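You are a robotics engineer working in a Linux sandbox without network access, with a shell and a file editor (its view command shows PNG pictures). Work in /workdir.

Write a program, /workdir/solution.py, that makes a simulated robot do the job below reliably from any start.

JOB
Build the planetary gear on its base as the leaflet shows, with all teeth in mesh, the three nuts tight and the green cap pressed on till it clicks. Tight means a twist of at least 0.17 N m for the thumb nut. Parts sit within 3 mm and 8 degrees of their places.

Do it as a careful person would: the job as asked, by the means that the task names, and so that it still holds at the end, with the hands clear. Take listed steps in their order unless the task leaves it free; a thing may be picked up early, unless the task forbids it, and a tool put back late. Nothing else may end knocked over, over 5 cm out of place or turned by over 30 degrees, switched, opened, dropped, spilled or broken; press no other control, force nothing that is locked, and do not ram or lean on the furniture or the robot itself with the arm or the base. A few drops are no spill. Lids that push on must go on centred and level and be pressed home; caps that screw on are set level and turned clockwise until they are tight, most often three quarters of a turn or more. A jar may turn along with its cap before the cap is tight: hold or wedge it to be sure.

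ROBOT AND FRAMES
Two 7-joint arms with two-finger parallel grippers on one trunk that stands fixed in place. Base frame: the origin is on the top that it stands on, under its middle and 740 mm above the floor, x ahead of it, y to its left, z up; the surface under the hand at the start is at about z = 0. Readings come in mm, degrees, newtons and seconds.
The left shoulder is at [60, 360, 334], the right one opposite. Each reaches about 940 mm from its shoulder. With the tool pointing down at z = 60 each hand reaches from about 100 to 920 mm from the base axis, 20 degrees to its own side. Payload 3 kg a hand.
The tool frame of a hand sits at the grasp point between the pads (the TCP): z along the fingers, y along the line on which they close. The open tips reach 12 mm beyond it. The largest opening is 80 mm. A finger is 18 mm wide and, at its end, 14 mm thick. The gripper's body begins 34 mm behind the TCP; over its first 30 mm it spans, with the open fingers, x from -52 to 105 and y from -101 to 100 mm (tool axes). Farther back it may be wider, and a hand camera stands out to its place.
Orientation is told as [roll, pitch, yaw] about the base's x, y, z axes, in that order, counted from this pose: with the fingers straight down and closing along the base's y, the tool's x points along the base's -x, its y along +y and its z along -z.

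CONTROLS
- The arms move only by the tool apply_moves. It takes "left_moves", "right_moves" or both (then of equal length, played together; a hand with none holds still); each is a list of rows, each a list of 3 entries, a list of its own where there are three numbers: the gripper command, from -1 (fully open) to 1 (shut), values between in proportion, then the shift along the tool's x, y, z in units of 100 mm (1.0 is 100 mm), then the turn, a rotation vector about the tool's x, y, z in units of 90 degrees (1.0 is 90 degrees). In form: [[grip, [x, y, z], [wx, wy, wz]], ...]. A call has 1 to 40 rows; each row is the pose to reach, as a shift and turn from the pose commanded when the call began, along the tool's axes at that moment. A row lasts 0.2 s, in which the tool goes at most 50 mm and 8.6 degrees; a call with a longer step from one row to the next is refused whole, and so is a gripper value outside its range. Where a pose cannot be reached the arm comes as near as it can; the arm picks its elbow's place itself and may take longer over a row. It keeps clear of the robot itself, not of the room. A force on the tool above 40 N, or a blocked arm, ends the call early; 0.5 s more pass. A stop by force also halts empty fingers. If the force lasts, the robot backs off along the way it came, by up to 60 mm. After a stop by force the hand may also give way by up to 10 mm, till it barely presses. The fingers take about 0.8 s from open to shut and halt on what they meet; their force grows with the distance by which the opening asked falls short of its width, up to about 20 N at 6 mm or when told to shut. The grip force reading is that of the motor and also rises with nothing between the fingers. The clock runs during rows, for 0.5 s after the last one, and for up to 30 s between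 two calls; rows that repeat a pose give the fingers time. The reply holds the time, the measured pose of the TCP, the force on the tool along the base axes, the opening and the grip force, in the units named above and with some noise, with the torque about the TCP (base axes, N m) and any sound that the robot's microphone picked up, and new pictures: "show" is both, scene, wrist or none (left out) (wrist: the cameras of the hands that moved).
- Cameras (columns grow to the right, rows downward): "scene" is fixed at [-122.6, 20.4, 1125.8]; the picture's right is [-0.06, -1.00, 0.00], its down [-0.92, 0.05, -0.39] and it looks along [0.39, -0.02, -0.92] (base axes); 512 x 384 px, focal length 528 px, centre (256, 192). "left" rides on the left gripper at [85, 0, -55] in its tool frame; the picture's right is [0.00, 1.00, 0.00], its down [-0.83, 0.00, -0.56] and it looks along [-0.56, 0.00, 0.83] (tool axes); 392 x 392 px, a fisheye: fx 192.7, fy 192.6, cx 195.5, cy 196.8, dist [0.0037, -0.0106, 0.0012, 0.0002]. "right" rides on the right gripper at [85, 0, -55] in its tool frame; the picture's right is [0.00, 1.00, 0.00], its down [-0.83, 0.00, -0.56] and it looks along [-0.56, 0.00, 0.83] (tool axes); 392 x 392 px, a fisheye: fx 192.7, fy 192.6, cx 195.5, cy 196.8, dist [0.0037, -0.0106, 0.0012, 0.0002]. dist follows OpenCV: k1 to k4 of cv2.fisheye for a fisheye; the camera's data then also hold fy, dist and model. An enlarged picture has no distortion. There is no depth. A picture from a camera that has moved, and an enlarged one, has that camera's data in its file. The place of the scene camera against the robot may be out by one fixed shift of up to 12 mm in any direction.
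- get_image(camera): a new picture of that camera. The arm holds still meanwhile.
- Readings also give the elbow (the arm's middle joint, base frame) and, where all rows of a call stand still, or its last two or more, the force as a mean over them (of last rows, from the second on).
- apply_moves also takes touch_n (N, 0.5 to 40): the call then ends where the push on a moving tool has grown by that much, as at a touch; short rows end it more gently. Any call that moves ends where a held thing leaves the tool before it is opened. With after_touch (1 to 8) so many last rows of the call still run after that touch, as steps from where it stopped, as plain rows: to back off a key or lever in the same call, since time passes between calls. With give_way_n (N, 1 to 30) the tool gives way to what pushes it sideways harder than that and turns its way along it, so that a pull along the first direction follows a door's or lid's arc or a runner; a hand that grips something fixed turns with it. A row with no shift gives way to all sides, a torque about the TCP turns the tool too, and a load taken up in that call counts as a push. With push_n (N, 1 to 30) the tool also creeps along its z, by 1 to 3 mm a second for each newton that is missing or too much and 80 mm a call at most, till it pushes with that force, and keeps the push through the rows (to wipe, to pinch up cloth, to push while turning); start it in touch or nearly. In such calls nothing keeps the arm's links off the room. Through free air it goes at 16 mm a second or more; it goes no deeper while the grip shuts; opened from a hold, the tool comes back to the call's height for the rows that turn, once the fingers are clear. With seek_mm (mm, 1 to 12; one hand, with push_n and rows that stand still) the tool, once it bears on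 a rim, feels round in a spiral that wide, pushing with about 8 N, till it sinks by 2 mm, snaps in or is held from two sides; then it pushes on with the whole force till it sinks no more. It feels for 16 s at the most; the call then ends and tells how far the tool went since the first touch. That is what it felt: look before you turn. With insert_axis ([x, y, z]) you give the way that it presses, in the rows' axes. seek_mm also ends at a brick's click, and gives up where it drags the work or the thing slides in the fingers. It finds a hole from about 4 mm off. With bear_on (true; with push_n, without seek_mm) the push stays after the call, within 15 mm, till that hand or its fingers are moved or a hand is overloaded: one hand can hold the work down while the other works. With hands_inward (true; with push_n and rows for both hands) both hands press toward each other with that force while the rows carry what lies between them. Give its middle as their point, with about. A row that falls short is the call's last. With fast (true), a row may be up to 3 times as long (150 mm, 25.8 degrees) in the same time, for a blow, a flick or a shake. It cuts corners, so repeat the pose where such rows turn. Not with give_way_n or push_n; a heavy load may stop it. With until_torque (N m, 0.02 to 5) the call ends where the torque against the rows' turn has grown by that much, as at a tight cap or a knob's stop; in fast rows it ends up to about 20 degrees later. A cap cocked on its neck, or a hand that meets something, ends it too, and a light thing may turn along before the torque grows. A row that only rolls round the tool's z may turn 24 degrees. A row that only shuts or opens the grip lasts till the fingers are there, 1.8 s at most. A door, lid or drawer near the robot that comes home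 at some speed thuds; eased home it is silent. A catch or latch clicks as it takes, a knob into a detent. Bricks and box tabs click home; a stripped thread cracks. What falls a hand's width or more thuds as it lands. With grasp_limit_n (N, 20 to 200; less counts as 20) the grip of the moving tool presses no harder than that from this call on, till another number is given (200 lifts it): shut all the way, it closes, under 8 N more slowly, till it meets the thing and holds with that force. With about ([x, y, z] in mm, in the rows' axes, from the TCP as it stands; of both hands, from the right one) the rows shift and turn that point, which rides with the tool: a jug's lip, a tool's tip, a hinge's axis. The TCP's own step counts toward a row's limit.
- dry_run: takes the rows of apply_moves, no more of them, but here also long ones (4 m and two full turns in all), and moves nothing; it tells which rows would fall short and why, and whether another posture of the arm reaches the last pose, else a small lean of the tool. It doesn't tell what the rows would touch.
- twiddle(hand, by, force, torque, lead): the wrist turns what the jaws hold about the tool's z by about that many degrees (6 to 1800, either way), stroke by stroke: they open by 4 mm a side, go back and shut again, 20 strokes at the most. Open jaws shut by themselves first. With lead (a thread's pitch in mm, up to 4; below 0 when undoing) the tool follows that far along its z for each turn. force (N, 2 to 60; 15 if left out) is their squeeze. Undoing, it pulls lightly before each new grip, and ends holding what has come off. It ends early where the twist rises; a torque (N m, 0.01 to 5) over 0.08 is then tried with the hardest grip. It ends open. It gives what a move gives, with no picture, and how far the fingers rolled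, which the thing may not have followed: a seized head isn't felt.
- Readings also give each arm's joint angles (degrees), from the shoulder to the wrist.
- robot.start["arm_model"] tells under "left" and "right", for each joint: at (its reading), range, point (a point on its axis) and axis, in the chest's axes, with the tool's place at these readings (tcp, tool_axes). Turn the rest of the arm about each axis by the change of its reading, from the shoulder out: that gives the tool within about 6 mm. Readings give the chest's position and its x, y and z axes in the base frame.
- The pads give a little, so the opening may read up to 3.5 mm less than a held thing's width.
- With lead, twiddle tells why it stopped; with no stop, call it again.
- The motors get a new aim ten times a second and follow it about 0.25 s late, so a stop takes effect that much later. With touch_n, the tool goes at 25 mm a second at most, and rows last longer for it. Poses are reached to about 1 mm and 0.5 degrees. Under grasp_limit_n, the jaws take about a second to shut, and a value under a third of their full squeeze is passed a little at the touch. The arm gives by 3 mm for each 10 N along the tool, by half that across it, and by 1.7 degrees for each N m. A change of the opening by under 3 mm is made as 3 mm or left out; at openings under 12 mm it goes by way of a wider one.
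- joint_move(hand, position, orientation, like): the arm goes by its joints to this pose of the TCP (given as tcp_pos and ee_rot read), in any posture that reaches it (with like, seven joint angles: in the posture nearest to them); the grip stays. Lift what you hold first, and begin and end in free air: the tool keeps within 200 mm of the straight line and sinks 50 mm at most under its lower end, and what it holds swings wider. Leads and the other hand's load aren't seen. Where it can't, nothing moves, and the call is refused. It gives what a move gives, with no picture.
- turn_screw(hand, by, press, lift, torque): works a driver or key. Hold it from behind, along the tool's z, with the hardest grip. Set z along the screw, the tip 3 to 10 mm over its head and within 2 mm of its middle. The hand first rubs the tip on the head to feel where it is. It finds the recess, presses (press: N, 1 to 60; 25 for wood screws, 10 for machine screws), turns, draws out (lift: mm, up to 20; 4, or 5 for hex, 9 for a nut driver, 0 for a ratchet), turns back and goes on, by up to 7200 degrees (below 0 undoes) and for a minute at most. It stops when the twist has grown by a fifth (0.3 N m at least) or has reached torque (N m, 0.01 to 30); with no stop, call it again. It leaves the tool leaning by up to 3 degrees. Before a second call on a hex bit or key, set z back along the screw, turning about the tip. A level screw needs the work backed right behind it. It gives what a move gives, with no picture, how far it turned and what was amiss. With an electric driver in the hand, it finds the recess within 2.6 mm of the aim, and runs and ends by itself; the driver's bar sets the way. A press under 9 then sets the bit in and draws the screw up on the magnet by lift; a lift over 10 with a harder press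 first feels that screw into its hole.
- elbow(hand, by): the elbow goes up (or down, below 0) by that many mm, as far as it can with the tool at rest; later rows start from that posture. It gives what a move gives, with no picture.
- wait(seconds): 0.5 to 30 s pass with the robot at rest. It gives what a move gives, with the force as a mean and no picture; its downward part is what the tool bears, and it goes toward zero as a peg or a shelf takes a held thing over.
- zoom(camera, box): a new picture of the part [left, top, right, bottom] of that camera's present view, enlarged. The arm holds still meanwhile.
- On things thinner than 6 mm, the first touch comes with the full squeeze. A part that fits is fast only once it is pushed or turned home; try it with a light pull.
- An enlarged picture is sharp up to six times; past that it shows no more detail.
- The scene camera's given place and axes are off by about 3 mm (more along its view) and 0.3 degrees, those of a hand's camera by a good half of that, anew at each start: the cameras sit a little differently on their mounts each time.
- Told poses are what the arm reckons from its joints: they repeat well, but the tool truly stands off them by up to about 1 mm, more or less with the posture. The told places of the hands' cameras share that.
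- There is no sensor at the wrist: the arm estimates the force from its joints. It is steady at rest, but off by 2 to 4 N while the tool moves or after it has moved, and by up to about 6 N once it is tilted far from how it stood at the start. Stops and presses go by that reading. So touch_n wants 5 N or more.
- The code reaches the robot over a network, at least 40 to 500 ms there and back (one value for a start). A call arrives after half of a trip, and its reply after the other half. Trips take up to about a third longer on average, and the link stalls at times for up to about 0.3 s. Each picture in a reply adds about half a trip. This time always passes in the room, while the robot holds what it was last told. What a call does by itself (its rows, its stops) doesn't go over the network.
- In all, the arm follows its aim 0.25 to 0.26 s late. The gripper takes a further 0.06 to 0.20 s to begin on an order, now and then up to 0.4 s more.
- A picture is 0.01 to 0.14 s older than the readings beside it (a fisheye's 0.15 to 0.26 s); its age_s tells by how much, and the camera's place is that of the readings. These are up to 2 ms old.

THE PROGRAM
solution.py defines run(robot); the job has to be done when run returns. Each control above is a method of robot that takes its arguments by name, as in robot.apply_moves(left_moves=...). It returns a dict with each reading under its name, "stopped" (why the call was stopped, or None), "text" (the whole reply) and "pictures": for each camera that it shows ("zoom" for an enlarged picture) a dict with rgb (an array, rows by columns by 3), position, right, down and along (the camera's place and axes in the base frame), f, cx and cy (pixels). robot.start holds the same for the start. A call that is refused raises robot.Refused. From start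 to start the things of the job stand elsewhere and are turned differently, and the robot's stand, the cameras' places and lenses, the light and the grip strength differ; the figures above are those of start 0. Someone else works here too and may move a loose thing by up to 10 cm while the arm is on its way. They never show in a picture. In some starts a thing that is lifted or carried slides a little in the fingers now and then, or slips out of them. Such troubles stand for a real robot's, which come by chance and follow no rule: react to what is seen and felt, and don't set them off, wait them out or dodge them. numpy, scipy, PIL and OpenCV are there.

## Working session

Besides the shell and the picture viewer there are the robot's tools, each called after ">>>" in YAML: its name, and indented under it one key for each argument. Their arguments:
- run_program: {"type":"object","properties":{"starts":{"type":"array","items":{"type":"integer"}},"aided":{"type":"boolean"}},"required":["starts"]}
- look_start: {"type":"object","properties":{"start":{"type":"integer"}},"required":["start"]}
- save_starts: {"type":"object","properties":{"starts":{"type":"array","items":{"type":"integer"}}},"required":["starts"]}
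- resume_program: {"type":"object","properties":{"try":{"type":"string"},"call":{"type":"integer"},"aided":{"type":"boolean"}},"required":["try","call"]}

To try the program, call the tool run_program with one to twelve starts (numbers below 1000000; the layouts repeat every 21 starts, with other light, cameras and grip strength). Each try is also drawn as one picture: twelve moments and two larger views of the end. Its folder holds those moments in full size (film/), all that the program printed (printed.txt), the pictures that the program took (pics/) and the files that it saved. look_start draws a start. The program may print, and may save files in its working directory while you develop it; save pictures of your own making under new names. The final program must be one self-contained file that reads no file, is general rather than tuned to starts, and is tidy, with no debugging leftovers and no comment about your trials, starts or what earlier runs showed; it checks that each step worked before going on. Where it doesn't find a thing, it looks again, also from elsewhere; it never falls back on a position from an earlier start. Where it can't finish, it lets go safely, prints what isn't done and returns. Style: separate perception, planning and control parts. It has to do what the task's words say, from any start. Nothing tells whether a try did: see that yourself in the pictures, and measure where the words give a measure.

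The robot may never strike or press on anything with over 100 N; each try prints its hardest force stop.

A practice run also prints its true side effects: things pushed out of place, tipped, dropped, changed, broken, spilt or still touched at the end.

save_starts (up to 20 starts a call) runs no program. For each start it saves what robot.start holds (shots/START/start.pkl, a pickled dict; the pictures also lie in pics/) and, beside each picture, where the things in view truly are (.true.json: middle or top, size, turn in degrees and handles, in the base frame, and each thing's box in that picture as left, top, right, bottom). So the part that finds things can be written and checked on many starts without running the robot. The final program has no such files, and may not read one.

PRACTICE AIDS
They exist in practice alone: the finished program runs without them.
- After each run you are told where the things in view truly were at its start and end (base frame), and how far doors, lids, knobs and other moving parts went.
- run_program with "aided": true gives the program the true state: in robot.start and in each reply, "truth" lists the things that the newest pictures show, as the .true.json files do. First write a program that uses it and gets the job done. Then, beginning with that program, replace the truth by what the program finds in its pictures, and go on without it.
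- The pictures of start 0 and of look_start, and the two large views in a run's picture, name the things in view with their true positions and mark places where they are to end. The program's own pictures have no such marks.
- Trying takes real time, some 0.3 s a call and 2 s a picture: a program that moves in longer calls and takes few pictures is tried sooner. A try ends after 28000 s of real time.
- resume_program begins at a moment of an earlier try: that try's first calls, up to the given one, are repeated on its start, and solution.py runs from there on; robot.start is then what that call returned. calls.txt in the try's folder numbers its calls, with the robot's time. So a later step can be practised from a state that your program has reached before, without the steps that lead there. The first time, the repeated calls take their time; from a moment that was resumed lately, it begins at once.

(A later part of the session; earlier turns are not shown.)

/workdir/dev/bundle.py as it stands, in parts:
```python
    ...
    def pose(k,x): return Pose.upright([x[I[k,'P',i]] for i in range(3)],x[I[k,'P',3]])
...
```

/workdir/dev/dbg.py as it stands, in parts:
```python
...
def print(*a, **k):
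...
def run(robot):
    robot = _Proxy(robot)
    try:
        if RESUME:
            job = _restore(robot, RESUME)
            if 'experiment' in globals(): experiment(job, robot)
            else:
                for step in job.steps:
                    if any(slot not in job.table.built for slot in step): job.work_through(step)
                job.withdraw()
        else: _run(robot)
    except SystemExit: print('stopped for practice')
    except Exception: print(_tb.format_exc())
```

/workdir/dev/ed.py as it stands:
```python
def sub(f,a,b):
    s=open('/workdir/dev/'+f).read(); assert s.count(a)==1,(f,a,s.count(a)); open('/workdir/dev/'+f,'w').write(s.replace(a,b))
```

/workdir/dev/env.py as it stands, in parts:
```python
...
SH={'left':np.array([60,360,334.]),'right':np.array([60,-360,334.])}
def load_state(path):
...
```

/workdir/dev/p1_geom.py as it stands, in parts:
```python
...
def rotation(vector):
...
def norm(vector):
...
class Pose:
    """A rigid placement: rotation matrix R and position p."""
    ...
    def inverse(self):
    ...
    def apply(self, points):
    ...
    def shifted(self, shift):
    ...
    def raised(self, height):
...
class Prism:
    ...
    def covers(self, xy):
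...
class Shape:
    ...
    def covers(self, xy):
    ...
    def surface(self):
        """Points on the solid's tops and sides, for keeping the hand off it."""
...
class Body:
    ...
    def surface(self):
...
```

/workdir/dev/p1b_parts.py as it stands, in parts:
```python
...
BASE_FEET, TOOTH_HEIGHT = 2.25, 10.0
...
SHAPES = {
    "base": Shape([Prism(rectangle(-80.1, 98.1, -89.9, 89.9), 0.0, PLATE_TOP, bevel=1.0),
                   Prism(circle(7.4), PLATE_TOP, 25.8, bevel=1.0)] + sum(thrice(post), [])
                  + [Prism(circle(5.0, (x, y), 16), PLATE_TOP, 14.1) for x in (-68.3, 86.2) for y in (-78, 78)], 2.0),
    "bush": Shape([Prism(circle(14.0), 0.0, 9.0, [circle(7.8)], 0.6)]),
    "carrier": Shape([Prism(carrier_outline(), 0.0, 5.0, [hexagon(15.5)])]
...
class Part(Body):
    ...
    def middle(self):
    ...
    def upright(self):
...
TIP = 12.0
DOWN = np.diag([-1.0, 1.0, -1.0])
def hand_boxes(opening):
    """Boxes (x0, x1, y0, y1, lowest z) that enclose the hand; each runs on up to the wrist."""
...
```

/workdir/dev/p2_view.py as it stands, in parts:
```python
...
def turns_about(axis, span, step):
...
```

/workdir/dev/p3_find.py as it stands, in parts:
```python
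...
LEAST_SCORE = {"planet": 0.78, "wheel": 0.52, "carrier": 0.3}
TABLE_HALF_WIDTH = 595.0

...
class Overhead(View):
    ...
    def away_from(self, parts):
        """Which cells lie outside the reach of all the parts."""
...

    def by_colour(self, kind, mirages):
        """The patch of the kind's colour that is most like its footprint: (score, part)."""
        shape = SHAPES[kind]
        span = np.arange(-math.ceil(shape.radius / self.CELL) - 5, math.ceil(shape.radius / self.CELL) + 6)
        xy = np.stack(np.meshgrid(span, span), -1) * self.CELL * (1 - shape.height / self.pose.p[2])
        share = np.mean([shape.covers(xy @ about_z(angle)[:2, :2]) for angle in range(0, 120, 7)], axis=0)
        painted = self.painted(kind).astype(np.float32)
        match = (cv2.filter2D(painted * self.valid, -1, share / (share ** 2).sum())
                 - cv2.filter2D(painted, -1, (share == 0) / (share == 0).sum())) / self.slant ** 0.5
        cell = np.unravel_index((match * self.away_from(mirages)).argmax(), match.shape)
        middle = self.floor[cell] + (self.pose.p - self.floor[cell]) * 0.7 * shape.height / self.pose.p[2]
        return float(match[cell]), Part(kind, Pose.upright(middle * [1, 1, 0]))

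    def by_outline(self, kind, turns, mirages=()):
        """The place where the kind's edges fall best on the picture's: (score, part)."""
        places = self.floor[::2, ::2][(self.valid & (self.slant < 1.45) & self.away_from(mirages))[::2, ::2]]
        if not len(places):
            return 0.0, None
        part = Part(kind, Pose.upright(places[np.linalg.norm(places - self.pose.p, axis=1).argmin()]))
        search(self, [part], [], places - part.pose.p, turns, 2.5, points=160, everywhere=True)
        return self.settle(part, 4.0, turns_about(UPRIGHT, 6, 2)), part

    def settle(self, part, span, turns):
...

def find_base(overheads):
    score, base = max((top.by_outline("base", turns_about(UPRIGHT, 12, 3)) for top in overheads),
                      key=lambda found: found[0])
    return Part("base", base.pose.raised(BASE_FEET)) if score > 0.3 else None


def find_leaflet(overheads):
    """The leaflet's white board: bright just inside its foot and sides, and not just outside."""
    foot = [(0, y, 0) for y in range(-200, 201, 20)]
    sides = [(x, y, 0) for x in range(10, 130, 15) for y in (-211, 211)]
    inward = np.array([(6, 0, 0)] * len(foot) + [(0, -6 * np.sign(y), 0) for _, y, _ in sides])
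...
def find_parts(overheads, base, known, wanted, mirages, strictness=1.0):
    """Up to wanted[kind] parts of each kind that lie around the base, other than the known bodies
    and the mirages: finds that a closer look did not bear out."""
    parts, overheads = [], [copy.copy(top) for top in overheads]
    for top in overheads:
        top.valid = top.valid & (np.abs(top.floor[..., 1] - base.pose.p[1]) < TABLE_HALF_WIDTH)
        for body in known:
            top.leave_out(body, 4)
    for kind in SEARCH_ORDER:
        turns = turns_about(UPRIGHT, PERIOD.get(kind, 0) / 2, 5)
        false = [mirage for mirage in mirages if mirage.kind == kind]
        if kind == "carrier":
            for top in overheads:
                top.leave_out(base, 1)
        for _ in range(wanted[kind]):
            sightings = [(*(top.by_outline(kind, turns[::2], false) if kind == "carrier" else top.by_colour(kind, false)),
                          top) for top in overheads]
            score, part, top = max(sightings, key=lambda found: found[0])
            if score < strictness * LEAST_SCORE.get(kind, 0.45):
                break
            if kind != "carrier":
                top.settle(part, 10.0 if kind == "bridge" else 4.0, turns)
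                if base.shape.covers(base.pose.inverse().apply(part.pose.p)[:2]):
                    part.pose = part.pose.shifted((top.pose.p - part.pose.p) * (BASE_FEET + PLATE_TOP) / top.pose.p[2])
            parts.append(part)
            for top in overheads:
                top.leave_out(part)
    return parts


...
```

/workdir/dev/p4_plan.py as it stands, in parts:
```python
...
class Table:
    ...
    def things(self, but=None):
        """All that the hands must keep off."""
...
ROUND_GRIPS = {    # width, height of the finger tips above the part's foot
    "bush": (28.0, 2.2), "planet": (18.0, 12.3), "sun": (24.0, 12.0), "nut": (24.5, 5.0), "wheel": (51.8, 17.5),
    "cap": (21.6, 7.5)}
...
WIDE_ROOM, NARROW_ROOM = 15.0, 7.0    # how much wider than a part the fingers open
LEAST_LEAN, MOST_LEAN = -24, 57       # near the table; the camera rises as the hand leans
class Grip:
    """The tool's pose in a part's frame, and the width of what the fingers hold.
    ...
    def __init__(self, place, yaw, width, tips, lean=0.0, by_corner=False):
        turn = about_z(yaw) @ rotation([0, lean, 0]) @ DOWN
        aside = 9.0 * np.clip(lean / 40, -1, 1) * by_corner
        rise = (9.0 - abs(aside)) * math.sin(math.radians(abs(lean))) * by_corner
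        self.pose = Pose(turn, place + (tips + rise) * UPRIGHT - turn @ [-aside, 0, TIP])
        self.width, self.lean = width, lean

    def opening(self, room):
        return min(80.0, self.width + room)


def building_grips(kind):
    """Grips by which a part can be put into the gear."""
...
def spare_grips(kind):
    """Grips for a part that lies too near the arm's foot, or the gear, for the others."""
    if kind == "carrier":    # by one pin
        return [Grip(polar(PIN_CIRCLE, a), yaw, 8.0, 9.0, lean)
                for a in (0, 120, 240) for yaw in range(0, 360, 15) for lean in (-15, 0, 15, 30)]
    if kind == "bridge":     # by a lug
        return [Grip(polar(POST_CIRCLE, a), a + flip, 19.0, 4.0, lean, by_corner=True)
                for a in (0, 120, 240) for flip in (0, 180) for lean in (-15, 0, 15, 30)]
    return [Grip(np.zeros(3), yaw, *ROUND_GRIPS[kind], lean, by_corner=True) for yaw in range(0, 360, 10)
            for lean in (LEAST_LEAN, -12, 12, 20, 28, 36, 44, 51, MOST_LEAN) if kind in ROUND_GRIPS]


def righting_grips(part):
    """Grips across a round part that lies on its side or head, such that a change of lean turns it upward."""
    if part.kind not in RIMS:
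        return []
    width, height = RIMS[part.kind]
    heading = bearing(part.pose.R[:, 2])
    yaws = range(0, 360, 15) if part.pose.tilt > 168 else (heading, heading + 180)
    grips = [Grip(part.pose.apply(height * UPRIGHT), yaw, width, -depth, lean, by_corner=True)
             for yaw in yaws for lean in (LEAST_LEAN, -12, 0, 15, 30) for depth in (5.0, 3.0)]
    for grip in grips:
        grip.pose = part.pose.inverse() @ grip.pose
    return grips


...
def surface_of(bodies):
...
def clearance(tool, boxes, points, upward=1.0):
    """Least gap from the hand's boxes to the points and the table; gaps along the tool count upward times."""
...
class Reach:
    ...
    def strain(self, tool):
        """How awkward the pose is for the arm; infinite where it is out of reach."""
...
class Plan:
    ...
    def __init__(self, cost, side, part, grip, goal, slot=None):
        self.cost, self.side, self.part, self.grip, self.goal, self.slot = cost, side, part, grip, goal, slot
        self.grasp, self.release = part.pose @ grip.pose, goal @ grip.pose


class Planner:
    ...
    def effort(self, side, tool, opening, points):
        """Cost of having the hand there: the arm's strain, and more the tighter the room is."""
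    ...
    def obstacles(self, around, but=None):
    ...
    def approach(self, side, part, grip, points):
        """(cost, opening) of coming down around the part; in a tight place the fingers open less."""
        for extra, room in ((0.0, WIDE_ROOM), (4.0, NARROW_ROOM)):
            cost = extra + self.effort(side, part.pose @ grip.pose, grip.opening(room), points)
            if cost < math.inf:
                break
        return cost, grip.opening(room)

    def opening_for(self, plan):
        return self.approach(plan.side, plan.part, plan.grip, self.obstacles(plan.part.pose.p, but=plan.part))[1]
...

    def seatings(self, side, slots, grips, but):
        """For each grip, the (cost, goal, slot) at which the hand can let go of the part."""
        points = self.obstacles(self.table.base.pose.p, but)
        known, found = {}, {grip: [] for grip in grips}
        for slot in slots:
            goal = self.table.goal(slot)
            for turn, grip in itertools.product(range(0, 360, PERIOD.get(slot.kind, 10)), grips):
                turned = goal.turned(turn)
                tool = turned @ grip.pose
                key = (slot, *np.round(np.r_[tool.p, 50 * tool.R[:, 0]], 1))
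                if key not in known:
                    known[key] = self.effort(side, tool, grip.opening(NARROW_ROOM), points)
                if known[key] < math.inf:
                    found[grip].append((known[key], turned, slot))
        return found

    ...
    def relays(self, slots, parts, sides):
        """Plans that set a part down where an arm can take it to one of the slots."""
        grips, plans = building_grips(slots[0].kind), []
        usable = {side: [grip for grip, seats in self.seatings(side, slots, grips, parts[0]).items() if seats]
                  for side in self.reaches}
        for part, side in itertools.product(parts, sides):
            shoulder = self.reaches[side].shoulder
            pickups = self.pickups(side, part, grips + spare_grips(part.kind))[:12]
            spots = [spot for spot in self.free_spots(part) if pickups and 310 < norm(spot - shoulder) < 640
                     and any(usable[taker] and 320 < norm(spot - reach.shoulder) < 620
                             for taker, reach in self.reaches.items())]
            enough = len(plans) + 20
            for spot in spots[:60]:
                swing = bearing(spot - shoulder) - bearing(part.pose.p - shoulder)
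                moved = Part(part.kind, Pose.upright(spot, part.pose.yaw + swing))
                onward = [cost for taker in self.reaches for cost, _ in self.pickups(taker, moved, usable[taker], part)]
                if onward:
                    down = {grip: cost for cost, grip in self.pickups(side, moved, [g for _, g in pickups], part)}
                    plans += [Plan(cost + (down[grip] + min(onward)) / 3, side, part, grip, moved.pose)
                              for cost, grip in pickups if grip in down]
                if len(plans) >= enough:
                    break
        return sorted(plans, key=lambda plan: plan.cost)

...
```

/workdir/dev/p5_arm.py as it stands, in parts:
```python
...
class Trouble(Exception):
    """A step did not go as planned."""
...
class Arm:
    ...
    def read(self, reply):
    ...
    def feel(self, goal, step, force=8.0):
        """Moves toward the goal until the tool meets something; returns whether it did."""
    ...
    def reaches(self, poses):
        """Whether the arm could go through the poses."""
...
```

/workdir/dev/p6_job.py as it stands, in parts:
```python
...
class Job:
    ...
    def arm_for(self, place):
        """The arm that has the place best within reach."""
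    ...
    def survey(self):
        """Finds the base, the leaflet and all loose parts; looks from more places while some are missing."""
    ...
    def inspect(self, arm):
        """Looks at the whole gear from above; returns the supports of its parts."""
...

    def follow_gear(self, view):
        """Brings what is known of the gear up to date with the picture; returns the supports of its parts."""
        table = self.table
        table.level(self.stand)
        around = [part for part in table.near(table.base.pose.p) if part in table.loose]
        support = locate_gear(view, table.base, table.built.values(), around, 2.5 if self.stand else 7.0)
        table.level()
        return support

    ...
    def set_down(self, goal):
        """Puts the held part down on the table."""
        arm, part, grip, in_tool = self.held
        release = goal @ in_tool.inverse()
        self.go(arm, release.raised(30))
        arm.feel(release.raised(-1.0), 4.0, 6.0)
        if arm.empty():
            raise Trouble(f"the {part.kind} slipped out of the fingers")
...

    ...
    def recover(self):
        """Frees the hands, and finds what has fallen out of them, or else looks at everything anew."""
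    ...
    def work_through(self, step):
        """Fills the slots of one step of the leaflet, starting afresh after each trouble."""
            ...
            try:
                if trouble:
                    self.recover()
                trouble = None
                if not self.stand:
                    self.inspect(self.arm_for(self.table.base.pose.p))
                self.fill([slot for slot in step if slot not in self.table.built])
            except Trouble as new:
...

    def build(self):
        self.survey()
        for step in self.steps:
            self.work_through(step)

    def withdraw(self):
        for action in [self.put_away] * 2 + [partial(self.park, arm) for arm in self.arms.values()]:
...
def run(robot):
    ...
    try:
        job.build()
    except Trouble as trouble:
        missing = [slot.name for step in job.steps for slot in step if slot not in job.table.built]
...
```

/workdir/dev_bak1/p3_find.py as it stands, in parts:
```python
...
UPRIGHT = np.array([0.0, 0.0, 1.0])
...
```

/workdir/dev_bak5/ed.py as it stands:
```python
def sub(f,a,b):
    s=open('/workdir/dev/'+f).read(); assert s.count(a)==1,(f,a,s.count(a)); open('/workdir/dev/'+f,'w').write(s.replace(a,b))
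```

```bash
cd /workdir/dev; cat p1_geom.py | sed -n 1,250p; cat > /tmp/t_cov.py <<'E'
exec(open('/workdir/dev/env.py').read())
T,P,names,steps=load_state('/workdir/runs/020_start215/S0612.pkl')
nut=[p for p in T.loose if p.kind=='nut'][0]; print(nut.pose.p)
pts=P.obstacles(nut.pose.p,but=nut)
for side in SH:
  best=[]
  for g in building_grips('nut')+spare_grips('nut'):
    tool=nut.pose@g.pose; st=P.reaches[side].strain(tool)
    best.append((round(clearance(tool,hand_boxes(g.opening(7)),pts,4.0),1),round(st,1),g.lean,round(Pose(tool.R@DOWN,tool.p).yaw)))
  print(side,sorted(best)[::-1][:14])
E
python3 /tmp/t_cov.py
```

```text
# =============================================================================
# Geometry
# =============================================================================

UPRIGHT = np.array([0.0, 0.0, 1.0])


def rotation(vector):
    return Rotation.from_rotvec(vector, degrees=True).as_matrix()


def about_z(angle):
    return rotation([0.0, 0.0, angle])


def polar(radius, angle):
    return radius * np.array([math.cos(math.radians(angle)), math.sin(math.radians(angle)), 0.0])


def bearing(vector):
    return math.degrees(math.atan2(vector[1], vector[0]))


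def wrap(angle, period=360.0):
    return (angle + period / 2) % period - period / 2


def norm(vector):
    return float(np.linalg.norm(vector))


def thinned(rows, most):
    return rows[np.unique(np.linspace(0, len(rows) - 1, most).astype(int))] if len(rows) else rows


class Pose:
    """A rigid placement: rotation matrix R and position p."""

    def __init__(self, R, p):
        self.R, self.p = np.array(R, float), np.array(p, float)

    @staticmethod
    def upright(p, yaw=0.0):
        return Pose(about_z(yaw), p)

    def __matmul__(self, other):
        return Pose(self.R @ other.R, self.R @ other.p + self.p)

    def inverse(self):
        return Pose(self.R.T, -self.R.T @ self.p)

    def apply(self, points):
        return np.asarray(points, float) @ self.R.T + self.p

    def toward(self, other, share):
        """The pose that share of the way to the other."""
        turn = Rotation.from_matrix(other.R @ self.R.T).as_rotvec(degrees=True)
        return Pose(rotation(turn * share) @ self.R, self.p + (other.p - self.p) * share)

    def apart(self, other):
        """Distance and angle to the other pose."""
        return norm(other.p - self.p), math.degrees(Rotation.from_matrix(other.R @ self.R.T).magnitude())

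    def shifted(self, shift):
        return Pose(self.R, self.p + shift)

    def raised(self, height):
        return self.shifted([0.0, 0.0, height])

    def turned(self, angle, centre=None):
        """Turned about the vertical through centre (default: its own position)."""
        centre = self.p if centre is None else centre
        return Pose(about_z(angle) @ self.R, centre + about_z(angle) @ (self.p - centre))

    @property
    def yaw(self):
        return math.degrees(math.atan2(self.R[1, 0] - self.R[0, 1], self.R[0, 0] + self.R[1, 1]))

    @property
    def tilt(self):
        return math.degrees(math.acos(np.clip(self.R[2, 2], -1, 1)))


def circle(radius, centre=(0.0, 0.0), count=None):
    count = count or 4 * max(6, round(radius * 1.1))
    angles = np.arange(count) * 2 * np.pi / count
    return np.stack([np.cos(angles), np.sin(angles)], 1) * radius + np.asarray(centre)[:2]


def repeated(points, count):
    """The points, then their copies turned about the origin."""
    return np.vstack([np.asarray(points, float) @ about_z(360 * k / count)[:2, :2].T for k in range(count)])


def hexagon(across_flats):
    return repeated([[across_flats / 2, across_flats / math.sqrt(12)]], 6)


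def rectangle(x0, x1, y0, y1):
    return np.array([[x0, y0], [x1, y0], [x1, y1], [x0, y1]], float)


def toothed(flank, count):
    """Gear outline with a tooth on the x axis; flank lists (radius, half width) from root to tip."""
    return repeated([(r, -w) for r, w in flank] + [(r, w) for r, w in flank[::-1]], count)


class Prism:
    """Upright prism from z0 to z1 with bevelled rims; the outline and the holes run counter-clockwise."""

    CELL = 0.2

    def __init__(self, outline, z0, z1, holes=(), bevel=0.0, seen=True):
        self.loops = [outline] + [hole[::-1] for hole in holes]
        self.z0, self.z1, self.bevel, self.seen = z0, z1, bevel, seen
        self.corner = outline.min(0) - 2 * self.CELL
        self.mask = np.zeros(np.ceil(np.ptp(outline, axis=0) / self.CELL).astype(int)[::-1] + 5, np.uint8)
        cv2.fillPoly(self.mask, [np.round((loop - self.corner) / self.CELL * 16).astype(np.int32)
                                 for loop in self.loops], 1, shift=4)
        self.middle = (outline.min(0) + outline.max(0)) / 2
        self.reach = np.linalg.norm(outline - self.middle, axis=1).max()

    def covers(self, xy):
        cell = np.round((xy - self.corner) / self.CELL).astype(int)
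        rows, columns = self.mask.shape
        return self.mask[np.clip(cell[..., 1], 0, rows - 1), np.clip(cell[..., 0], 0, columns - 1)] > 0

    def contains(self, points):
        return self.covers(points[:, :2]) & (points[:, 2] > self.z0) & (points[:, 2] < self.z1)

    def hides(self, points, eye):
        """Which of the points this prism hides from the eye."""
        rays = eye - points
        rise = np.where(np.abs(rays[:, 2]) < 1e-6, 1e-6, rays[:, 2])
        ends = np.sort(np.clip((np.array([[self.z0], [self.z1]]) - points[:, 2]) / rise, 0, 1), axis=0)
        first, last = (points[:, :2] + rays[:, :2] * end[:, None] for end in ends)
        lengths = np.linalg.norm(last - first, axis=1)
        near = (ends[1] > ends[0]) & (np.linalg.norm((first + last) / 2 - self.middle, axis=1)
                                      < self.reach + lengths / 2)
        hidden = np.zeros(len(points), bool)
        if near.any():
            steps = np.linspace(0, 1, int(np.clip(lengths[near].max() / 0.8, 3, 60)))[:, None, None]
            hidden[near] = self.covers(first[near] + (last - first)[near] * steps).any(0)
        return hidden


class Shape:
    """A solid made of prisms, with sample points along its edges."""

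    GAP = 0.45

    def __init__(self, prisms, spacing=1.5):
        self.prisms, self.spacing = prisms, spacing
        rims = [self._rim(prism, loop, top) for prism in prisms if prism.seen
                for loop in prism.loops for top in (True, False)]
        self.rims = np.concatenate(rims, axis=1) if rims else np.zeros((5, 0, 3))
        self.radius = max(np.linalg.norm(prism.loops[0], axis=1).max() for prism in prisms)
        self.height = max(prism.z1 for prism in prisms)

    def contains(self, points):
        return np.any([prism.contains(points) for prism in self.prisms], axis=0)

    def covers(self, xy):
        return np.any([prism.covers(xy) for prism in self.prisms], axis=0)

    @cached_property
    def surface(self):
        """Points on the solid's tops and sides, for keeping the hand off it."""
        points = []
        for prism in self.prisms:
            step = min(max(4.0, prism.reach / 12), 12.0)
            span = np.arange(-prism.reach, prism.reach, step)
            top = np.stack(np.meshgrid(span, span), -1).reshape(-1, 2) + prism.middle
            rim = np.vstack([np.linspace(a, b, math.ceil(norm(b - a) / step), endpoint=False)
                             for loop in prism.loops for a, b in zip(loop, np.roll(loop, -1, axis=0))])
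            heights = np.linspace(prism.z0, prism.z1, 2 + int((prism.z1 - prism.z0) / 20))
            layers = [(top[prism.covers(top)], prism.z1)] + [(rim, z) for z in heights]
            points += [np.c_[xy, np.full(len(xy), z)] for xy, z in layers]
        return np.vstack(points)

    @cached_property
    def core(self):
        """Some points inside the solid."""
        span = np.linspace(-self.radius, self.radius, 21)
        points = np.array(list(itertools.product(np.arange(1.0, self.height, 2.0), span, span)))[:, ::-1]
        return thinned(points[self.contains(points)], 40)

    def _rim(self, prism, loop, top):
        """Along one level edge: points, tangents, probes (points just outside), and the bevel's
        depth along the normals of the wall and of the flat."""
        sides = np.roll(loop, -1, axis=0) - loop
        lengths = np.linalg.norm(sides, axis=1)
        counts = np.maximum(np.round(lengths / self.spacing), 1).astype(int)
        side = np.repeat(np.arange(len(loop)), counts)
        along = np.concatenate([(np.arange(n) + 0.5) / n for n in counts])[:, None]
        points = np.c_[loop[side] + sides[side] * along, np.full(len(side), prism.z1 if top else prism.z0)]
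        tangents = np.c_[sides[side] / lengths[side, None], np.zeros(len(side))]
        wall, flat = np.cross(tangents, UPRIGHT), np.tile(UPRIGHT if top else -UPRIGHT, (len(side), 1))
        beside, across, beyond = (self.contains(points + self.GAP * step) for step in (wall - flat, wall + flat, flat - wall))
        real = ~beside & (across == beyond) & ~(across & top)
        bevel = prism.bevel * ~across[:, None]
        return np.array([points, tangents, points + self.GAP * (wall + UPRIGHT), bevel * wall, bevel * flat])[:, real]

    def _rims_from(self, eye):
        """A bevelled rim shows as the bevel's outer edge; where it faces the eye it is vague, and counts less."""
        points, tangents, probes, wall, flat = self.rims
        sees_wall, sees_flat, sees_bevel = (((eye - points) * normal).sum(1) > 0 for normal in (wall, flat, wall + flat))
        vague = sees_wall & sees_flat
        share = np.where(vague, 0.5, sees_flat == sees_bevel)[:, None]
        rims = np.array([points - share * flat - (1 - share) * wall, tangents, probes])
        return rims[:, ~vague | (np.arange(len(vague)) % 4 == 0)]

    def edges(self, eye):
        """The rims, and the upright edges that are outlines as seen from the eye."""
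        found = [self._rims_from(eye)]
        for prism in self.prisms:
            for loop in prism.loops if prism.seen and prism.z1 - prism.z0 > 2 * self.spacing else ():
                sides = np.roll(loop, -1, axis=0) - loop
                normals = sides[:, ::-1] * [1, -1] / np.linalg.norm(sides, axis=1)[:, None]
                facing = ((eye[:2] - loop) * normals).sum(1) > 0
                before = np.roll(normals, 1, axis=0)
                turning = (facing != np.roll(facing, 1)) & ((before * sides).sum(1) < 0)
                outward = (normals + before)[turning]
                outward *= self.GAP / np.linalg.norm(outward, axis=1)[:, None]
                heights = np.arange(prism.z0 + self.spacing, prism.z1 - self.spacing / 2, self.spacing)
                points = np.c_[np.tile(loop[turning], (len(heights), 1)), np.repeat(heights, turning.sum())]
                probes = points + np.c_[np.tile(outward, (len(heights), 1)), np.zeros(len(points))]
                upright = np.array([points, np.tile([0.0, 0.0, 1.0], (len(points), 1)), probes])
                found.append(upright[:, ~self.contains(probes)])
        return np.concatenate(found, axis=1)


class Body:
    """A shape at a pose."""

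    def __init__(self, shape, pose):
        self.shape, self.pose = shape, pose

    def hides(self, points, eye):
        inverse = self.pose.inverse()
        points, eye = inverse.apply(points), inverse.apply(eye)
        hidden = np.zeros(len(points), bool)
        for prism in self.shape.prisms:
            hidden |= prism.hides(points, eye)
        return hidden

    @property
    def surface(self):
        return self.pose.apply(self.shape.surface)
[407.17 -15.98   0.  ]
left [(-1.1, np.float64(6.3), 28, 0), (-1.4, np.float64(4.6), 20, 10), (-1.6, np.float64(6.3), 28, 10), (-1.7, np.float64(2.9), 12, 10), (-2.4, np.float64(4.5), 20, 0), (-2.4, np.float64(2.9), 12, 20), (-2.7, np.float64(6.2), 28, -10), (-2.9, np.float64(4.4), 20, -10), (-3.0, np.float64(4.2), 20, -30), (-3.0, np.float64(2.5), 12, -30), (-3.3, np.float64(5.8), 28, -30), (-3.5, np.float64(4.6), 20, 20), (-3.6, np.float64(7.6), 36, -20), (-3.6, np.float64(6.0), 28, -20)]
right [(-1.1, np.float64(5.8), 28, 0), (-1.4, np.float64(3.9), 20, 10), (-1.6, np.float64(5.7), 28, 10), (-1.7, np.float64(2.2), 12, 10), (-2.4, np.float64(4.1), 20, 0), (-2.4, np.float64(2.1), 12, 20), (-2.7, np.float64(5.9), 28, -10), (-2.9, np.float64(4.1), 20, -10), (-3.0, np.float64(4.3), 20, -30), (-3.0, np.float64(2.9), 12, -30), (-3.3, np.float64(5.8), 28, -30), (-3.5, np.float64(3.8), 20, 20), (-3.6, inf, 36, -20), (-3.6, np.float64(5.9), 28, -20)]
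```

```bash
cd /workdir/dev; cat > /tmp/t_cov.py <<'E'
exec(open('/workdir/dev/env.py').read())
T,P,names,steps=load_state('/workdir/runs/020_start215/S0612.pkl')
T.loose=[]; kind=sys.argv[1]; W,H=ROUND_GRIPS[kind]; r=SHAPES[kind].radius
allpts=surface_of(T.things()+T.columns)
def ok(part,grips,pts,offs=(0,),xs=(0,),least=3):
    for g in grips:
        for o in offs:
            if W+2*abs(o)+7>80: continue
            for x in xs:
                tool=part.pose@g.pose@Pose.upright([x,o,0])
                if all(R.strain(tool)==math.inf for R in P.reaches.values()): continue
                if clearance(tool,hand_boxes(W+7+2*abs(o)),pts,4.0)>=least:
                    if o:
                        c=part.pose.p+o*tool.R[:,1]; low=pts[pts[:,2]<16]
                        if np.linalg.norm((low-c)[:,:2],axis=1).min()<r-1 or clearance(tool,hand_boxes(W),pts,4.0)<least: continue
                    return True
    return False
G=[Grip(np.zeros(3),yaw,W,H,lean,by_corner=True) for lean in (0,12,20,-12,28,36,44,-24,51,57) for yaw in range(0,360,10)]
G2=[Grip(np.zeros(3),yaw,W,H+3,lean,by_corner=True) for lean in (0,12,20,-12,28,36,44,-24,51,57) for yaw in range(0,360,10)]
G3=[]
for side in (-15,15):
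  for g in G:
    h=copy.copy(g); h.pose=g.pose@Pose(rotation([side,0,0]),[0,0,-4]); G3.append(h)
for x in np.arange(480,130,-12):
    row=''
    for y in np.arange(-10,150,12):
        part=Part(kind,Pose.upright([x,y,0])); d=np.linalg.norm((allpts-part.pose.p)[:,:2],axis=1)
        if d[allpts[:,2]<20].min()<r or T.base.shape.covers(T.base.pose.inverse().apply(part.pose.p)[:2]): row+=' #'; continue
        pts=allpts[d<200][::2]
        row+=' '+('.' if ok(part,G,pts) else 'o' if ok(part,G,pts,(12,-12,24,-24)) else 'x' if ok(part,G,pts,(0,),(5,-5)) else 'h' if ok(part,G2,pts) else 's' if ok(part,G3,pts) else 'N')
    print(x,row,flush=True)
E
(timeout 500 python3 /tmp/t_cov.py nut > /tmp/c1 &  timeout 500 python3 /tmp/t_cov.py wheel > /tmp/c2; wait); paste /tmp/c1 /tmp/c2
```

```text
480  . o o . # # # # # # # # # #	480  # # # # # # # # # # # # # #
468  . . . . . . . . . . . . . #	468  . . # # # # # # # # # # # #
456  . . . . . . . . . . . . . .	456  . . . . . . . . . . . # # #
444  . . . . . . . . . . . . . .	444  . . . . . . . . . . . . . .
432  . . . . . . . . . . . . . .	432  . . . . . . . . . . . . . .
420  . . . . . . . . . . . . . .	420  . . . . . . . . . . . . . .
408  o o o . . . . . . . . . . .	408  # # # # # # # # # # . . . .
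396  # # # # # # # # # . . . . .	396  # # # # # # # # # # . . . .
384  # # # # # # # # # . . . . .	384  # # # # # # # # # # . . . .
372  # # # # # # # # # . . . . .	372  # # # # # # # # # # . . . .
360  # # # # # # # # # . . . . .	360  # # # # # # # # # # . . . .
348  # # # # # # # # # . . . . .	348  # # # # # # # # # # . . . .
336  # # # # # # # # # . . . . .	336  # # # # # # # # # # . . . .
324  # # # # # # # # # . . . . .	324  # # # # # # # # # # . . . .
312  # # # # # # # # # . . . . .	312  # # # # # # # # # # . . . .
300  # # # # # # # # # . . . . .	300  # # # # # # # # # # . . . .
288  # # # # # # # # # . . . . .	288  # # # # # # # # # # . . . .
276  # # # # # # # # # . . . . .	276  # # # # # # # # # # . . . .
264  # # # # # # # # # . . . . .	264  # # # # # # # # # # . . . .
252  # # # # # # # # # . . . . .	252  # # # # # # # # # # . . . .
240  # # # # # # # # # . . . . .	240  # # # # # # # # # # . . . .
228  # # # # # # # # # . . . . .	228  # # # # # # # # # # . . . .
216  # # # # # # # # # . . . . .	216  # # # # # # # # # # . . . .
204  # # # # # # # # # . . . . .	204  # # # # # # # # # # . . . .
192  N s s o o . . . . . . . . .	192  # # # # # # # # # . . . . .
180  o o o o . . . . . . . . . .	180  . . . . . . . . . . . . . .
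168  . . . . . . . . . . . . . .	168  . . . . . . . . . . . . . .
156  . . . . . . . . . . . . . .	156  . . . . . . . . . . . . . .
144  . . . . . . . . . . . . . .	144  . . . . . . . . . . . . . .
132  o o o . . . . . . . . . . .	132  x x x . . . . . . . . . . .
```

```bash
cd /workdir; grep -n -m1 -B8 -A4 "stops so far" runs/020_start218/log.txt | cut -c1-330; for r in 215 214 218; do echo $r; grep -B9 -A12 "fingers missed" runs/020_start$r/log.txt | grep -E "SIGHT|PLAN|SURVEY|HUNT|apply . 2 " | cut -c1-420; done
```

```text
399-[348 571]   dry left left hand would fall short: row 3 (row 3: joint 4 at its end (1 is at the shoulder); short by 46.0 mm and 0.0 degrees; another posture of the arm reaches the last pose)
400-[349 571]   dry left left hand would fall short: row 3 (row 3: joint 4 at its end (1 is at the shoulder); short by 46.0 mm and 0.0 degrees; another posture of the arm reaches the last pose)
401-[351 571] PLAN relay planet left cost 5.6 lean 12 tilt 0>0 [313.53 228.82  25.91] [285. -27.  26. -34.] -> [339.94 190.42  25.91] [327. -31.  26. -34.]
402-[352 578]   apply l 8  [317.9, 223.4, 59.5] [0.3, 12.2, -61.3] F [3.2, 1.2, -1.0] T [-0.19, 0.5, 0.3] o 32.5 q [4, 4, 22, 167, -24, 21, -12]  
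403-[353 579]   apply l 2  [317.3, 225.7, 50.0] [0.3, 12.2, -61.3] F [1.5, -0.4, -1.2] T [-0.03, 0.26, 0.1] o 32.5 q [4, 6, 20, 166, -30, 20, -8]  
404-[354 580]   apply l 6 {'touch_n': 8.0} [313.6, 229.8, 24.7] [0.3, 12.2, -61.4] F [1.0, 1.1, 0.9] T [-0.17, 0.19, 0.19] o 32.5 q [4, 13, 16, 164, -45, 17, 3]  
405-[355 582]   apply l 2  [313.6, 229.8, 24.7] [0.3, 12.2, -61.3] F [1.0, 1.1, 1.2] T [-0.2, 0.22, 0.19] o 16.6 q [4, 13, 16, 164, -45, 17, 3]  
406-[356 585]   apply l 11  [339.9, 192.2, 53.0] [0.4, 12.1, -64.9] F [1.9, -1.3, -0.1] T [-0.11, 0.44, 0.33] o 16.6 q [3, 9, 25, 160, -30, 24, -8]  
407:[357 587]   apply l 8 {'touch_n': 6.0} [339.7, 192.3, 24.4] [0.4, 12.1, -64.9] F [3.5, -0.2, 0.3] T [-0.15, 0.5, 0.24] o 16.6 q [6, 16, 19, 158, -41, 21, 0] stopped in row 8 (left hand): the force on the tool passed its limit a stops so far: 1, the hardest at 40 N
408-[358 588]   apply l 1  [339.3, 192.5, 24.3] [0.5, 12.1, -64.9] F [3.3, 0.1, -0.4] T [-0.08, 0.44, 0.22] o 24.8 q [6, 16, 19, 158, -41, 21, 0]  stops so far: 1, the hardest at 40 N
409-[359 590]   apply l 5  [343.3, 183.8, 68.9] [0.4, 12.1, -64.8] F [1.3, 0.9, -0.8] T [-0.16, 0.35, 0.15] o 24.8 q [2, 6, 28, 160, -24, 26, -12]  stops so far: 1, the hardest at 40 N
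410-[359 590] === FILL ['planet 2a', 'planet 2b', 'planet 2c'] WALL 29.2 cpu 108
411-[361 590] PLAN planet 2a left cost 5.0 lean 0.0 tilt 0>0 [340.   190.29  24.3 ] [327. -31.  24. -14.] -> [312.58 -78.84  78.17] [506. -60.  78.  15.]
215
[38 66] PLAN carrier 1 left cost 3.7 lean 0.0 tilt 0>0 [393.68 217.31  23.  ] [363. -23.  23. -43.] -> [285.94   4.95  45.93] [421. -58.  46.  -2.]
[41 70] SIGHT carrier support 0.96 [402.39 201.78   0.  ] yaw 54.1 tilt 0.0 moved [1.39 0.92 0.  ]
[43 70] PLAN carrier 1 left cost 3.7 lean 0.0 tilt 0>0 [395.04 218.21  23.  ] [364. -23.  23. -43.] -> [285.94   4.95  45.93] [421. -58.  46.  -2.]
[45 75]   apply l 2  [395.9, 218.1, 52.6] [-0.1, 0.1, -66.0] F [-0.3, 1.6, 0.5] T [-0.22, -0.03, 0.03] o 79.7 q [10, 11, 10, 161, -13, 9, -34]  
[47 79]   apply l 2  [395.2, 217.9, 23.4] [-0.1, 0.1, -66.1] F [-2.8, 2.0, 0.0] T [-0.21, -0.36, 0.05] o 0.0 q [15, 18, 4, 159, -18, 4, -30]  
[52 89] SURVEY base [294.95 -10.63   1.93] yaw 0.0 tilt 0.0 leaflet [496. -15.   4.] [('ring', [228.0, -153.0], 0), ('ring', [199.0, 94.0], 30), ('bridge', [448.0, -347.0], 0), ('wheel', [521.0, 368.0], -5), ('planet', [174.0, 279.0], -15), ('planet', [176.0, -308.0], -15), ('planet', [343.0, 348.0], 15), ('planet', [224.0, -391.0], 15), ('planet', [302.0, -351.0], 0), ('planet', [154.0, 435.0], 0), ('sun', [417.0, -
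[55 102] PLAN carrier 1 right cost 3.7 lean 0.0 tilt 0>0 [ 394.84 -205.32   23.  ] [369.  25.  23.  45.] -> [285.96 -26.22  45.93] [403.  56.  46.   4.]
[58 106] SIGHT carrier support 0.96 [ 402.81 -187.61    0.  ] yaw -49.2 tilt 0.0 moved [1.81 0.8  0.  ]
214
[262 415] PLAN planet 1c left cost 7.5 lean 0.0 tilt 0>0 [375.36 366.13  24.3 ] [315.   1.  24. -16.] -> [ 312.36 -141.11   52.33] [561. -63.  52.  39.]
[265 424] SIGHT planet support 0.90 [375.48 365.8    0.  ] yaw -4.7 tilt 0.0 moved [ 0.12 -0.32  0.  ]
[267 424] PLAN planet 1c left cost 7.6 lean 0.0 tilt 0>0 [375.48 365.8   24.3 ] [315.   1.  24. -16.] -> [ 312.36 -141.11   52.33] [561. -63.  52.  39.]
[269 429]   apply l 2  [374.9, 365.7, 50.3] [0.3, 0.1, -14.6] F [1.4, 0.4, -1.0] T [0.02, 0.11, 0.04] o 33.3 q [-20, 8, 11, 168, -27, 4, 4]  
[271 433]   apply l 2  [375.0, 365.7, 24.1] [-0.2, 0.1, -14.6] F [0.5, -0.8, -2.2] T [0.23, -0.04, 0.0] o 0.0 q [-9, 16, -2, 166, -35, -1, 10]  
[276 443] SURVEY base [ 294.23 -110.16    1.53] yaw 0.3 tilt 0.0 leaflet [500. -90.   4.] [('ring', [132.0, -192.0], 30), ('bridge', [464.0, -418.0], 10), ('wheel', [377.0, 134.0], 5), ('planet', [156.0, 231.0], -10), ('planet', [193.0, -450.0], 15), ('planet', [150.0, -557.0], 0), ('planet', [433.0, 314.0], 0), ('sun', [363.0, -552.0], -15), ('sun', [449.0, 229.0], -30), ('cap', [337.0, 382.0], 0), ('nut', [361.0, 3
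218
[386 620] PLAN relay planet left cost 8.0 lean 28 tilt 0>0 [285.64 313.44  27.12] [230. -12.  27.  -3.] -> [380.07 390.22  27.12] [321.   5.  27.  -3.]
[388 627] SIGHT planet support 0.96 [286.54 314.02   0.  ] yaw -27.1 tilt 0.0 moved [0.98 0.56 0.  ]
[390 627] PLAN relay planet left cost 7.9 lean 28 tilt 0>0 [286.61 314.    27.12] [231. -11.  27.  -6.] -> [380.07 390.22  27.12] [321.   5.  27.  -6.]
[392 631]   apply l 2  [298.5, 310.5, 48.4] [-0.1, 27.8, -16.9] F [0.2, -0.2, 1.0] T [0.06, 0.24, 0.25] o 32.9 q [-3, 7, 14, 164, -7, 37, 1]  stops so far: 1, the hardest at 40 N
[394 634]   apply l 2  [286.6, 314.1, 26.2] [-0.1, 27.8, -17.4] F [0.3, 0.3, -0.2] T [0.12, 0.22, 0.13] o 0.0 q [-2, 12, 12, 165, -11, 32, 3]  stops so far: 1, the hardest at 40 N
[399 644] SURVEY base [ 293.53 -109.78    2.71] yaw 0.0 tilt 0.0 leaflet [516. -75.   4.] [('bridge', [463.0, -430.0], 0), ('wheel', [458.0, 243.0], -5), ('planet', [132.0, -448.0], 15), ('planet', [360.0, 378.0], 15), ('sun', [380.0, 253.0], 0), ('cap', [511.0, 302.0], 0), ('nut', [471.0, -133.0], 0), ('nut', [362.0, 312.0], 0), ('nut', [486.0, -551.0], 0)] doubtful [] astray []
[402 656] PLAN planet 2b left cost 7.7 lean 0.0 tilt 0>0 [360.27 377.91  24.3 ] [301.   3.  24. -48.] -> [ 258.54 -111.28   78.51] [511. -67.  79.  22.]
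[405 659] SIGHT planet support 0.97 [361.16 378.64   0.  ] yaw 15.2 tilt 0.0 moved [0.89 0.74 0.  ]
```

```bash
cd /workdir/dev; cat > /tmp/e11.py <<'E'
from ed import sub
# --- base ---
sub('p3_find.py','''def find_base(overheads):
    score, base = max((top.by_outline("base", turns_about(UPRIGHT, 12, 3)) for top in overheads),
                      key=lambda found: found[0])
    return Part("base", base.pose.raised(BASE_FEET)) if score > 0.3 else None
''','''def find_base(overheads):
    """The base, which stands where both hands reach it: of each picture's find, the one that all bear out best."""
    best = (0.0, None)
    for top in overheads:
        _, base = top.by_outline("base", turns_about(UPRIGHT, 12, 3), np.abs(top.floor[..., 1]) < BASE_ASIDE)
        scores = [other.settle(copy.copy(base), 4.0, [np.eye(3)]) for other in overheads if base]
        if max(scores, default=0.0) > 0.28 and sum(scores) > best[0]:
            best = (sum(scores), Part("base", base.pose.raised(BASE_FEET)))
    return best[1]
''')
sub('p3_find.py','TABLE_HALF_WIDTH = 595.0','TABLE_HALF_WIDTH, BASE_ASIDE = 595.0, 250.0')
sub('p3_find.py','''    def by_outline(self, kind, turns, mirages=()):
        """The place where''','''    def by_outline(self, kind, turns, region):
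        """The place in the region where''')
sub('p3_find.py','(self.valid & (self.slant < 1.45) & self.away_from(mirages))','(self.valid & (self.slant < 1.45) & region)')
sub('p3_find.py','''    def by_colour(self, kind, mirages):
        """The patch of the kind's colour that''','''    def by_colour(self, kind, region):
        """The patch of the kind's colour, in the region, that''')
sub('p3_find.py','(match * self.away_from(mirages)).argmax()','(match * region).argmax()')
sub('p3_find.py','''        false = [mirage for mirage in mirages if mirage.kind == kind]
''','''        regions = [top.away_from([mirage for mirage in mirages if mirage.kind == kind]) for top in overheads]
''')
sub('p3_find.py','''            sightings = [(*(top.by_outline(kind, turns[::2], false) if kind == "carrier" else top.by_colour(kind, false)),
                          top) for top in overheads]
''','''            sightings = [(*(top.by_outline(kind, turns[::2], region) if kind == "carrier" else top.by_colour(kind, region)),
                          top) for top, region in zip(overheads, regions)]
''')
sub('p6_job.py','''                if trouble:
                    self.recover()
                trouble = None
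                if not self.stand:
                    self.inspect(self.arm_for(self.table.base.pose.p))
''','''                if trouble or not self.table.base:
                    self.recover()
                trouble = None
                if not self.stand:
                    self.confirm_base()
''')
sub('p6_job.py','''    def build(self):
        self.survey()
        for step in self.steps:
            self.work_through(step)

''','')
sub('p6_job.py','''        job.build()
''','''        for step in job.steps:
            job.work_through(step)
''')
sub('p6_job.py','''    def follow_gear(self, view):''','''    def confirm_base(self):
        table = self.table
        if self.inspect(self.arm_for(table.base.pose.p))[table.base] < 0.4:
            table.base = self.stand = None
            raise Trouble("the base is not where it seemed to be")

    def follow_gear(self, view):''')
sub('p6_job.py','''        arm.feel(release.raised(-1.0), 4.0, 6.0)
''','''        if not arm.feel(release.raised(3.0), 4.0, 6.0):
            arm.feel(release.raised(-1.0), 1.2, 6.0)
''')
# --- grips ---
sub('p4_plan.py','''        aside = 9.0 * np.clip(lean / 40, -1, 1) * by_corner
        rise = (9.0 - abs(aside)) * math.sin(math.radians(abs(lean))) * by_corner
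        self.pose = Pose(turn, place + (tips + rise) * UPRIGHT - turn @ [-aside, 0, TIP])
        self.width, self.lean = width, lean

    def opening(self, room):
        return min(80.0, self.width + room)
''','''        corner = 9.0 * np.clip(lean / 40, -1, 1) * by_corner
        rise = (9.0 - abs(corner)) * math.sin(math.radians(abs(lean))) * by_corner
        self.pose = Pose(turn, place + (tips + rise) * UPRIGHT - turn @ [-corner, 0, TIP])
        self.width, self.lean, self.aside = width, lean, 0.0

    def opening(self, room):
        return min(80.0, self.width + room)

    def off_centre(self, aside):
        """The same grip, begun that far to one side: the closing fingers sweep the part to their middle."""
        grip = copy.copy(self)
        grip.aside = aside
        return grip

    @property
    def start(self):
        return self.pose.shifted(self.aside * self.pose.R[:, 1])
''')
sub('p4_plan.py','for lean in (LEAST_LEAN, -12, 12, 20,','for lean in (LEAST_LEAN, -12, 0, 12, 20,')
sub('p4_plan.py','''    """Grips across a round part that lies on its side or head, such that a change of lean turns it upward."""''',
'''    """Grips across a round part that lies on its side or head, such that a change of lean turns it upward;
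    and by its ends, which only serve to take it out of a tight place."""''')
sub('p4_plan.py','''             for yaw in yaws for lean in (LEAST_LEAN, -12, 0, 15, 30) for depth in (5.0, 3.0)]
''','''             for yaw in yaws for lean in (LEAST_LEAN, -12, 0, 15, 30, 45) for depth in (5.0, 3.0)]
    grips += [Grip(part.middle, heading + turn, part.shape.height, -5.0, lean, by_corner=True)
              for turn in (90, 270) for lean in (LEAST_LEAN, -12, 0, 15, 30, 45) if abs(part.pose.tilt - 90) < 15]
''')
sub('p4_plan.py','self.grasp, self.release = part.pose @ grip.pose, goal @ grip.pose','self.grasp, self.release = part.pose @ grip.start, goal @ grip.pose')
sub('p4_plan.py','''        for extra, room in ((0.0, WIDE_ROOM), (4.0, NARROW_ROOM)):
            cost = extra + self.effort(side, part.pose @ grip.pose, grip.opening(room), points)
            if cost < math.inf:
                break
        return cost, grip.opening(room)
''','''        for extra, room in ((0.0, WIDE_ROOM), (4.0, NARROW_ROOM)):
            opening = grip.opening(room + 2 * abs(grip.aside))
            cost = extra + self.effort(side, part.pose @ grip.start, opening, points)
            if cost < math.inf:
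                break
        return cost, opening
''')
sub('p4_plan.py','''    def seatings(self, side, slots, grips, but):''','''    def tight_pickups(self, side, part, grips):
        """The pickups of a part that is only to be moved; where there are few, also those begun off centre."""
        found, points = self.pickups(side, part, grips), self.obstacles(part.pose.p, but=part)
        if len(found) >= 6 or part.kind not in ROUND_GRIPS:
            return found
        low = points[points[:, 2] < part.surface[:, 2].max(), :2]
        sweeps = [grip.off_centre(aside) for grip in grips for aside in (-22, -10, 10, 22)
                  if grip.width + NARROW_ROOM + 2 * abs(aside) <= 80]
        for cost, grip in self.pickups(side, part, sweeps):
            tool = part.pose @ grip.start
            room = np.linalg.norm(low - (part.middle + grip.aside * tool.R[:, 1])[:2], axis=1).min(initial=math.inf)
            if room > part.shape.radius - 1 and self.effort(side, tool, grip.width, points) < math.inf:
                found.append((cost + 4 + abs(grip.aside) / 4, grip))
        return sorted(found, key=lambda pickup: pickup[0])

    def seatings(self, side, slots, grips, but):''')
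sub('p4_plan.py','''            pickups = self.pickups(side, part, grips + spare_grips(part.kind))[:12]
''','''            spare = spare_grips(part.kind)
            pickups = (self.pickups(side, part, grips)[:6] + self.tight_pickups(side, part, spare)[:12]) if part.upright else []
''')
E
grep -n "def relays" -A28 p4_plan.py; grep -n "def direct" -A14 p4_plan.py
```

```text
367:    def relays(self, slots, parts, sides):
368-        """Plans that set a part down where an arm can take it to one of the slots."""
369-        grips, plans = building_grips(slots[0].kind), []
370-        usable = {side: [grip for grip, seats in self.seatings(side, slots, grips, parts[0]).items() if seats]
371-                  for side in self.reaches}
372-        for part, side in itertools.product(parts, sides):
373-            shoulder = self.reaches[side].shoulder
374-            pickups = self.pickups(side, part, grips + spare_grips(part.kind))[:12]
375-            spots = [spot for spot in self.free_spots(part) if pickups and 310 < norm(spot - shoulder) < 640
376-                     and any(usable[taker] and 320 < norm(spot - reach.shoulder) < 620
377-                             for taker, reach in self.reaches.items())]
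378-            enough = len(plans) + 20
379-            for spot in spots[:60]:
380-                swing = bearing(spot - shoulder) - bearing(part.pose.p - shoulder)
381-                moved = Part(part.kind, Pose.upright(spot, part.pose.yaw + swing))
382-                onward = [cost for taker in self.reaches for cost, _ in self.pickups(taker, moved, usable[taker], part)]
383-                if onward:
384-                    down = {grip: cost for cost, grip in self.pickups(side, moved, [g for _, g in pickups], part)}
385-                    plans += [Plan(cost + (down[grip] + min(onward)) / 3, side, part, grip, moved.pose)
386-                              for cost, grip in pickups if grip in down]
387-                if len(plans) >= enough:
388-                    break
389-        return sorted(plans, key=lambda plan: plan.cost)
390-
391-    def layings(self, side, part, in_tool, opening, spots):
392-        """(cost, pose) of the ways to put a held part down on one of the spots, as nearly upright as the hand can."""
393-        reach, found = self.reaches[side], []
394-        leans = {np.clip(righting_lean(in_tool), LEAST_LEAN, most) for most in (MOST_LEAN, 45, 30)}
395-        for spot in [spot for spot in spots if reach.likes(spot)][:100:5]:
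331:    def direct(self, slots, parts, sides):
332-        """Plans that take one of the parts straight to one of the slots."""
333-        grips, plans = building_grips(slots[0].kind), []
334-        for side in sides:
335-            seatings = self.seatings(side, slots, grips, but=parts[0])
336-            for part in parts:
337-                for cost, grip in self.pickups(side, part, grips):
338-                    options = [(more + abs(wrap(goal.yaw - part.pose.yaw)) / 200, goal, slot)
339-                               for more, goal, slot in seatings[grip]]
340-                    for more, goal, slot in sorted(options, key=lambda option: option[0])[:3]:
341-                        plans.append(Plan(cost + more, side, part, grip, goal, slot))
342-        return sorted(plans, key=lambda plan: plan.cost)
343-
344-    def viewpoints(self, side, mount, place):
345-        """(cost, pose) of the tool's poses from which a camera on that mount looks down at the place, the best first."""
```

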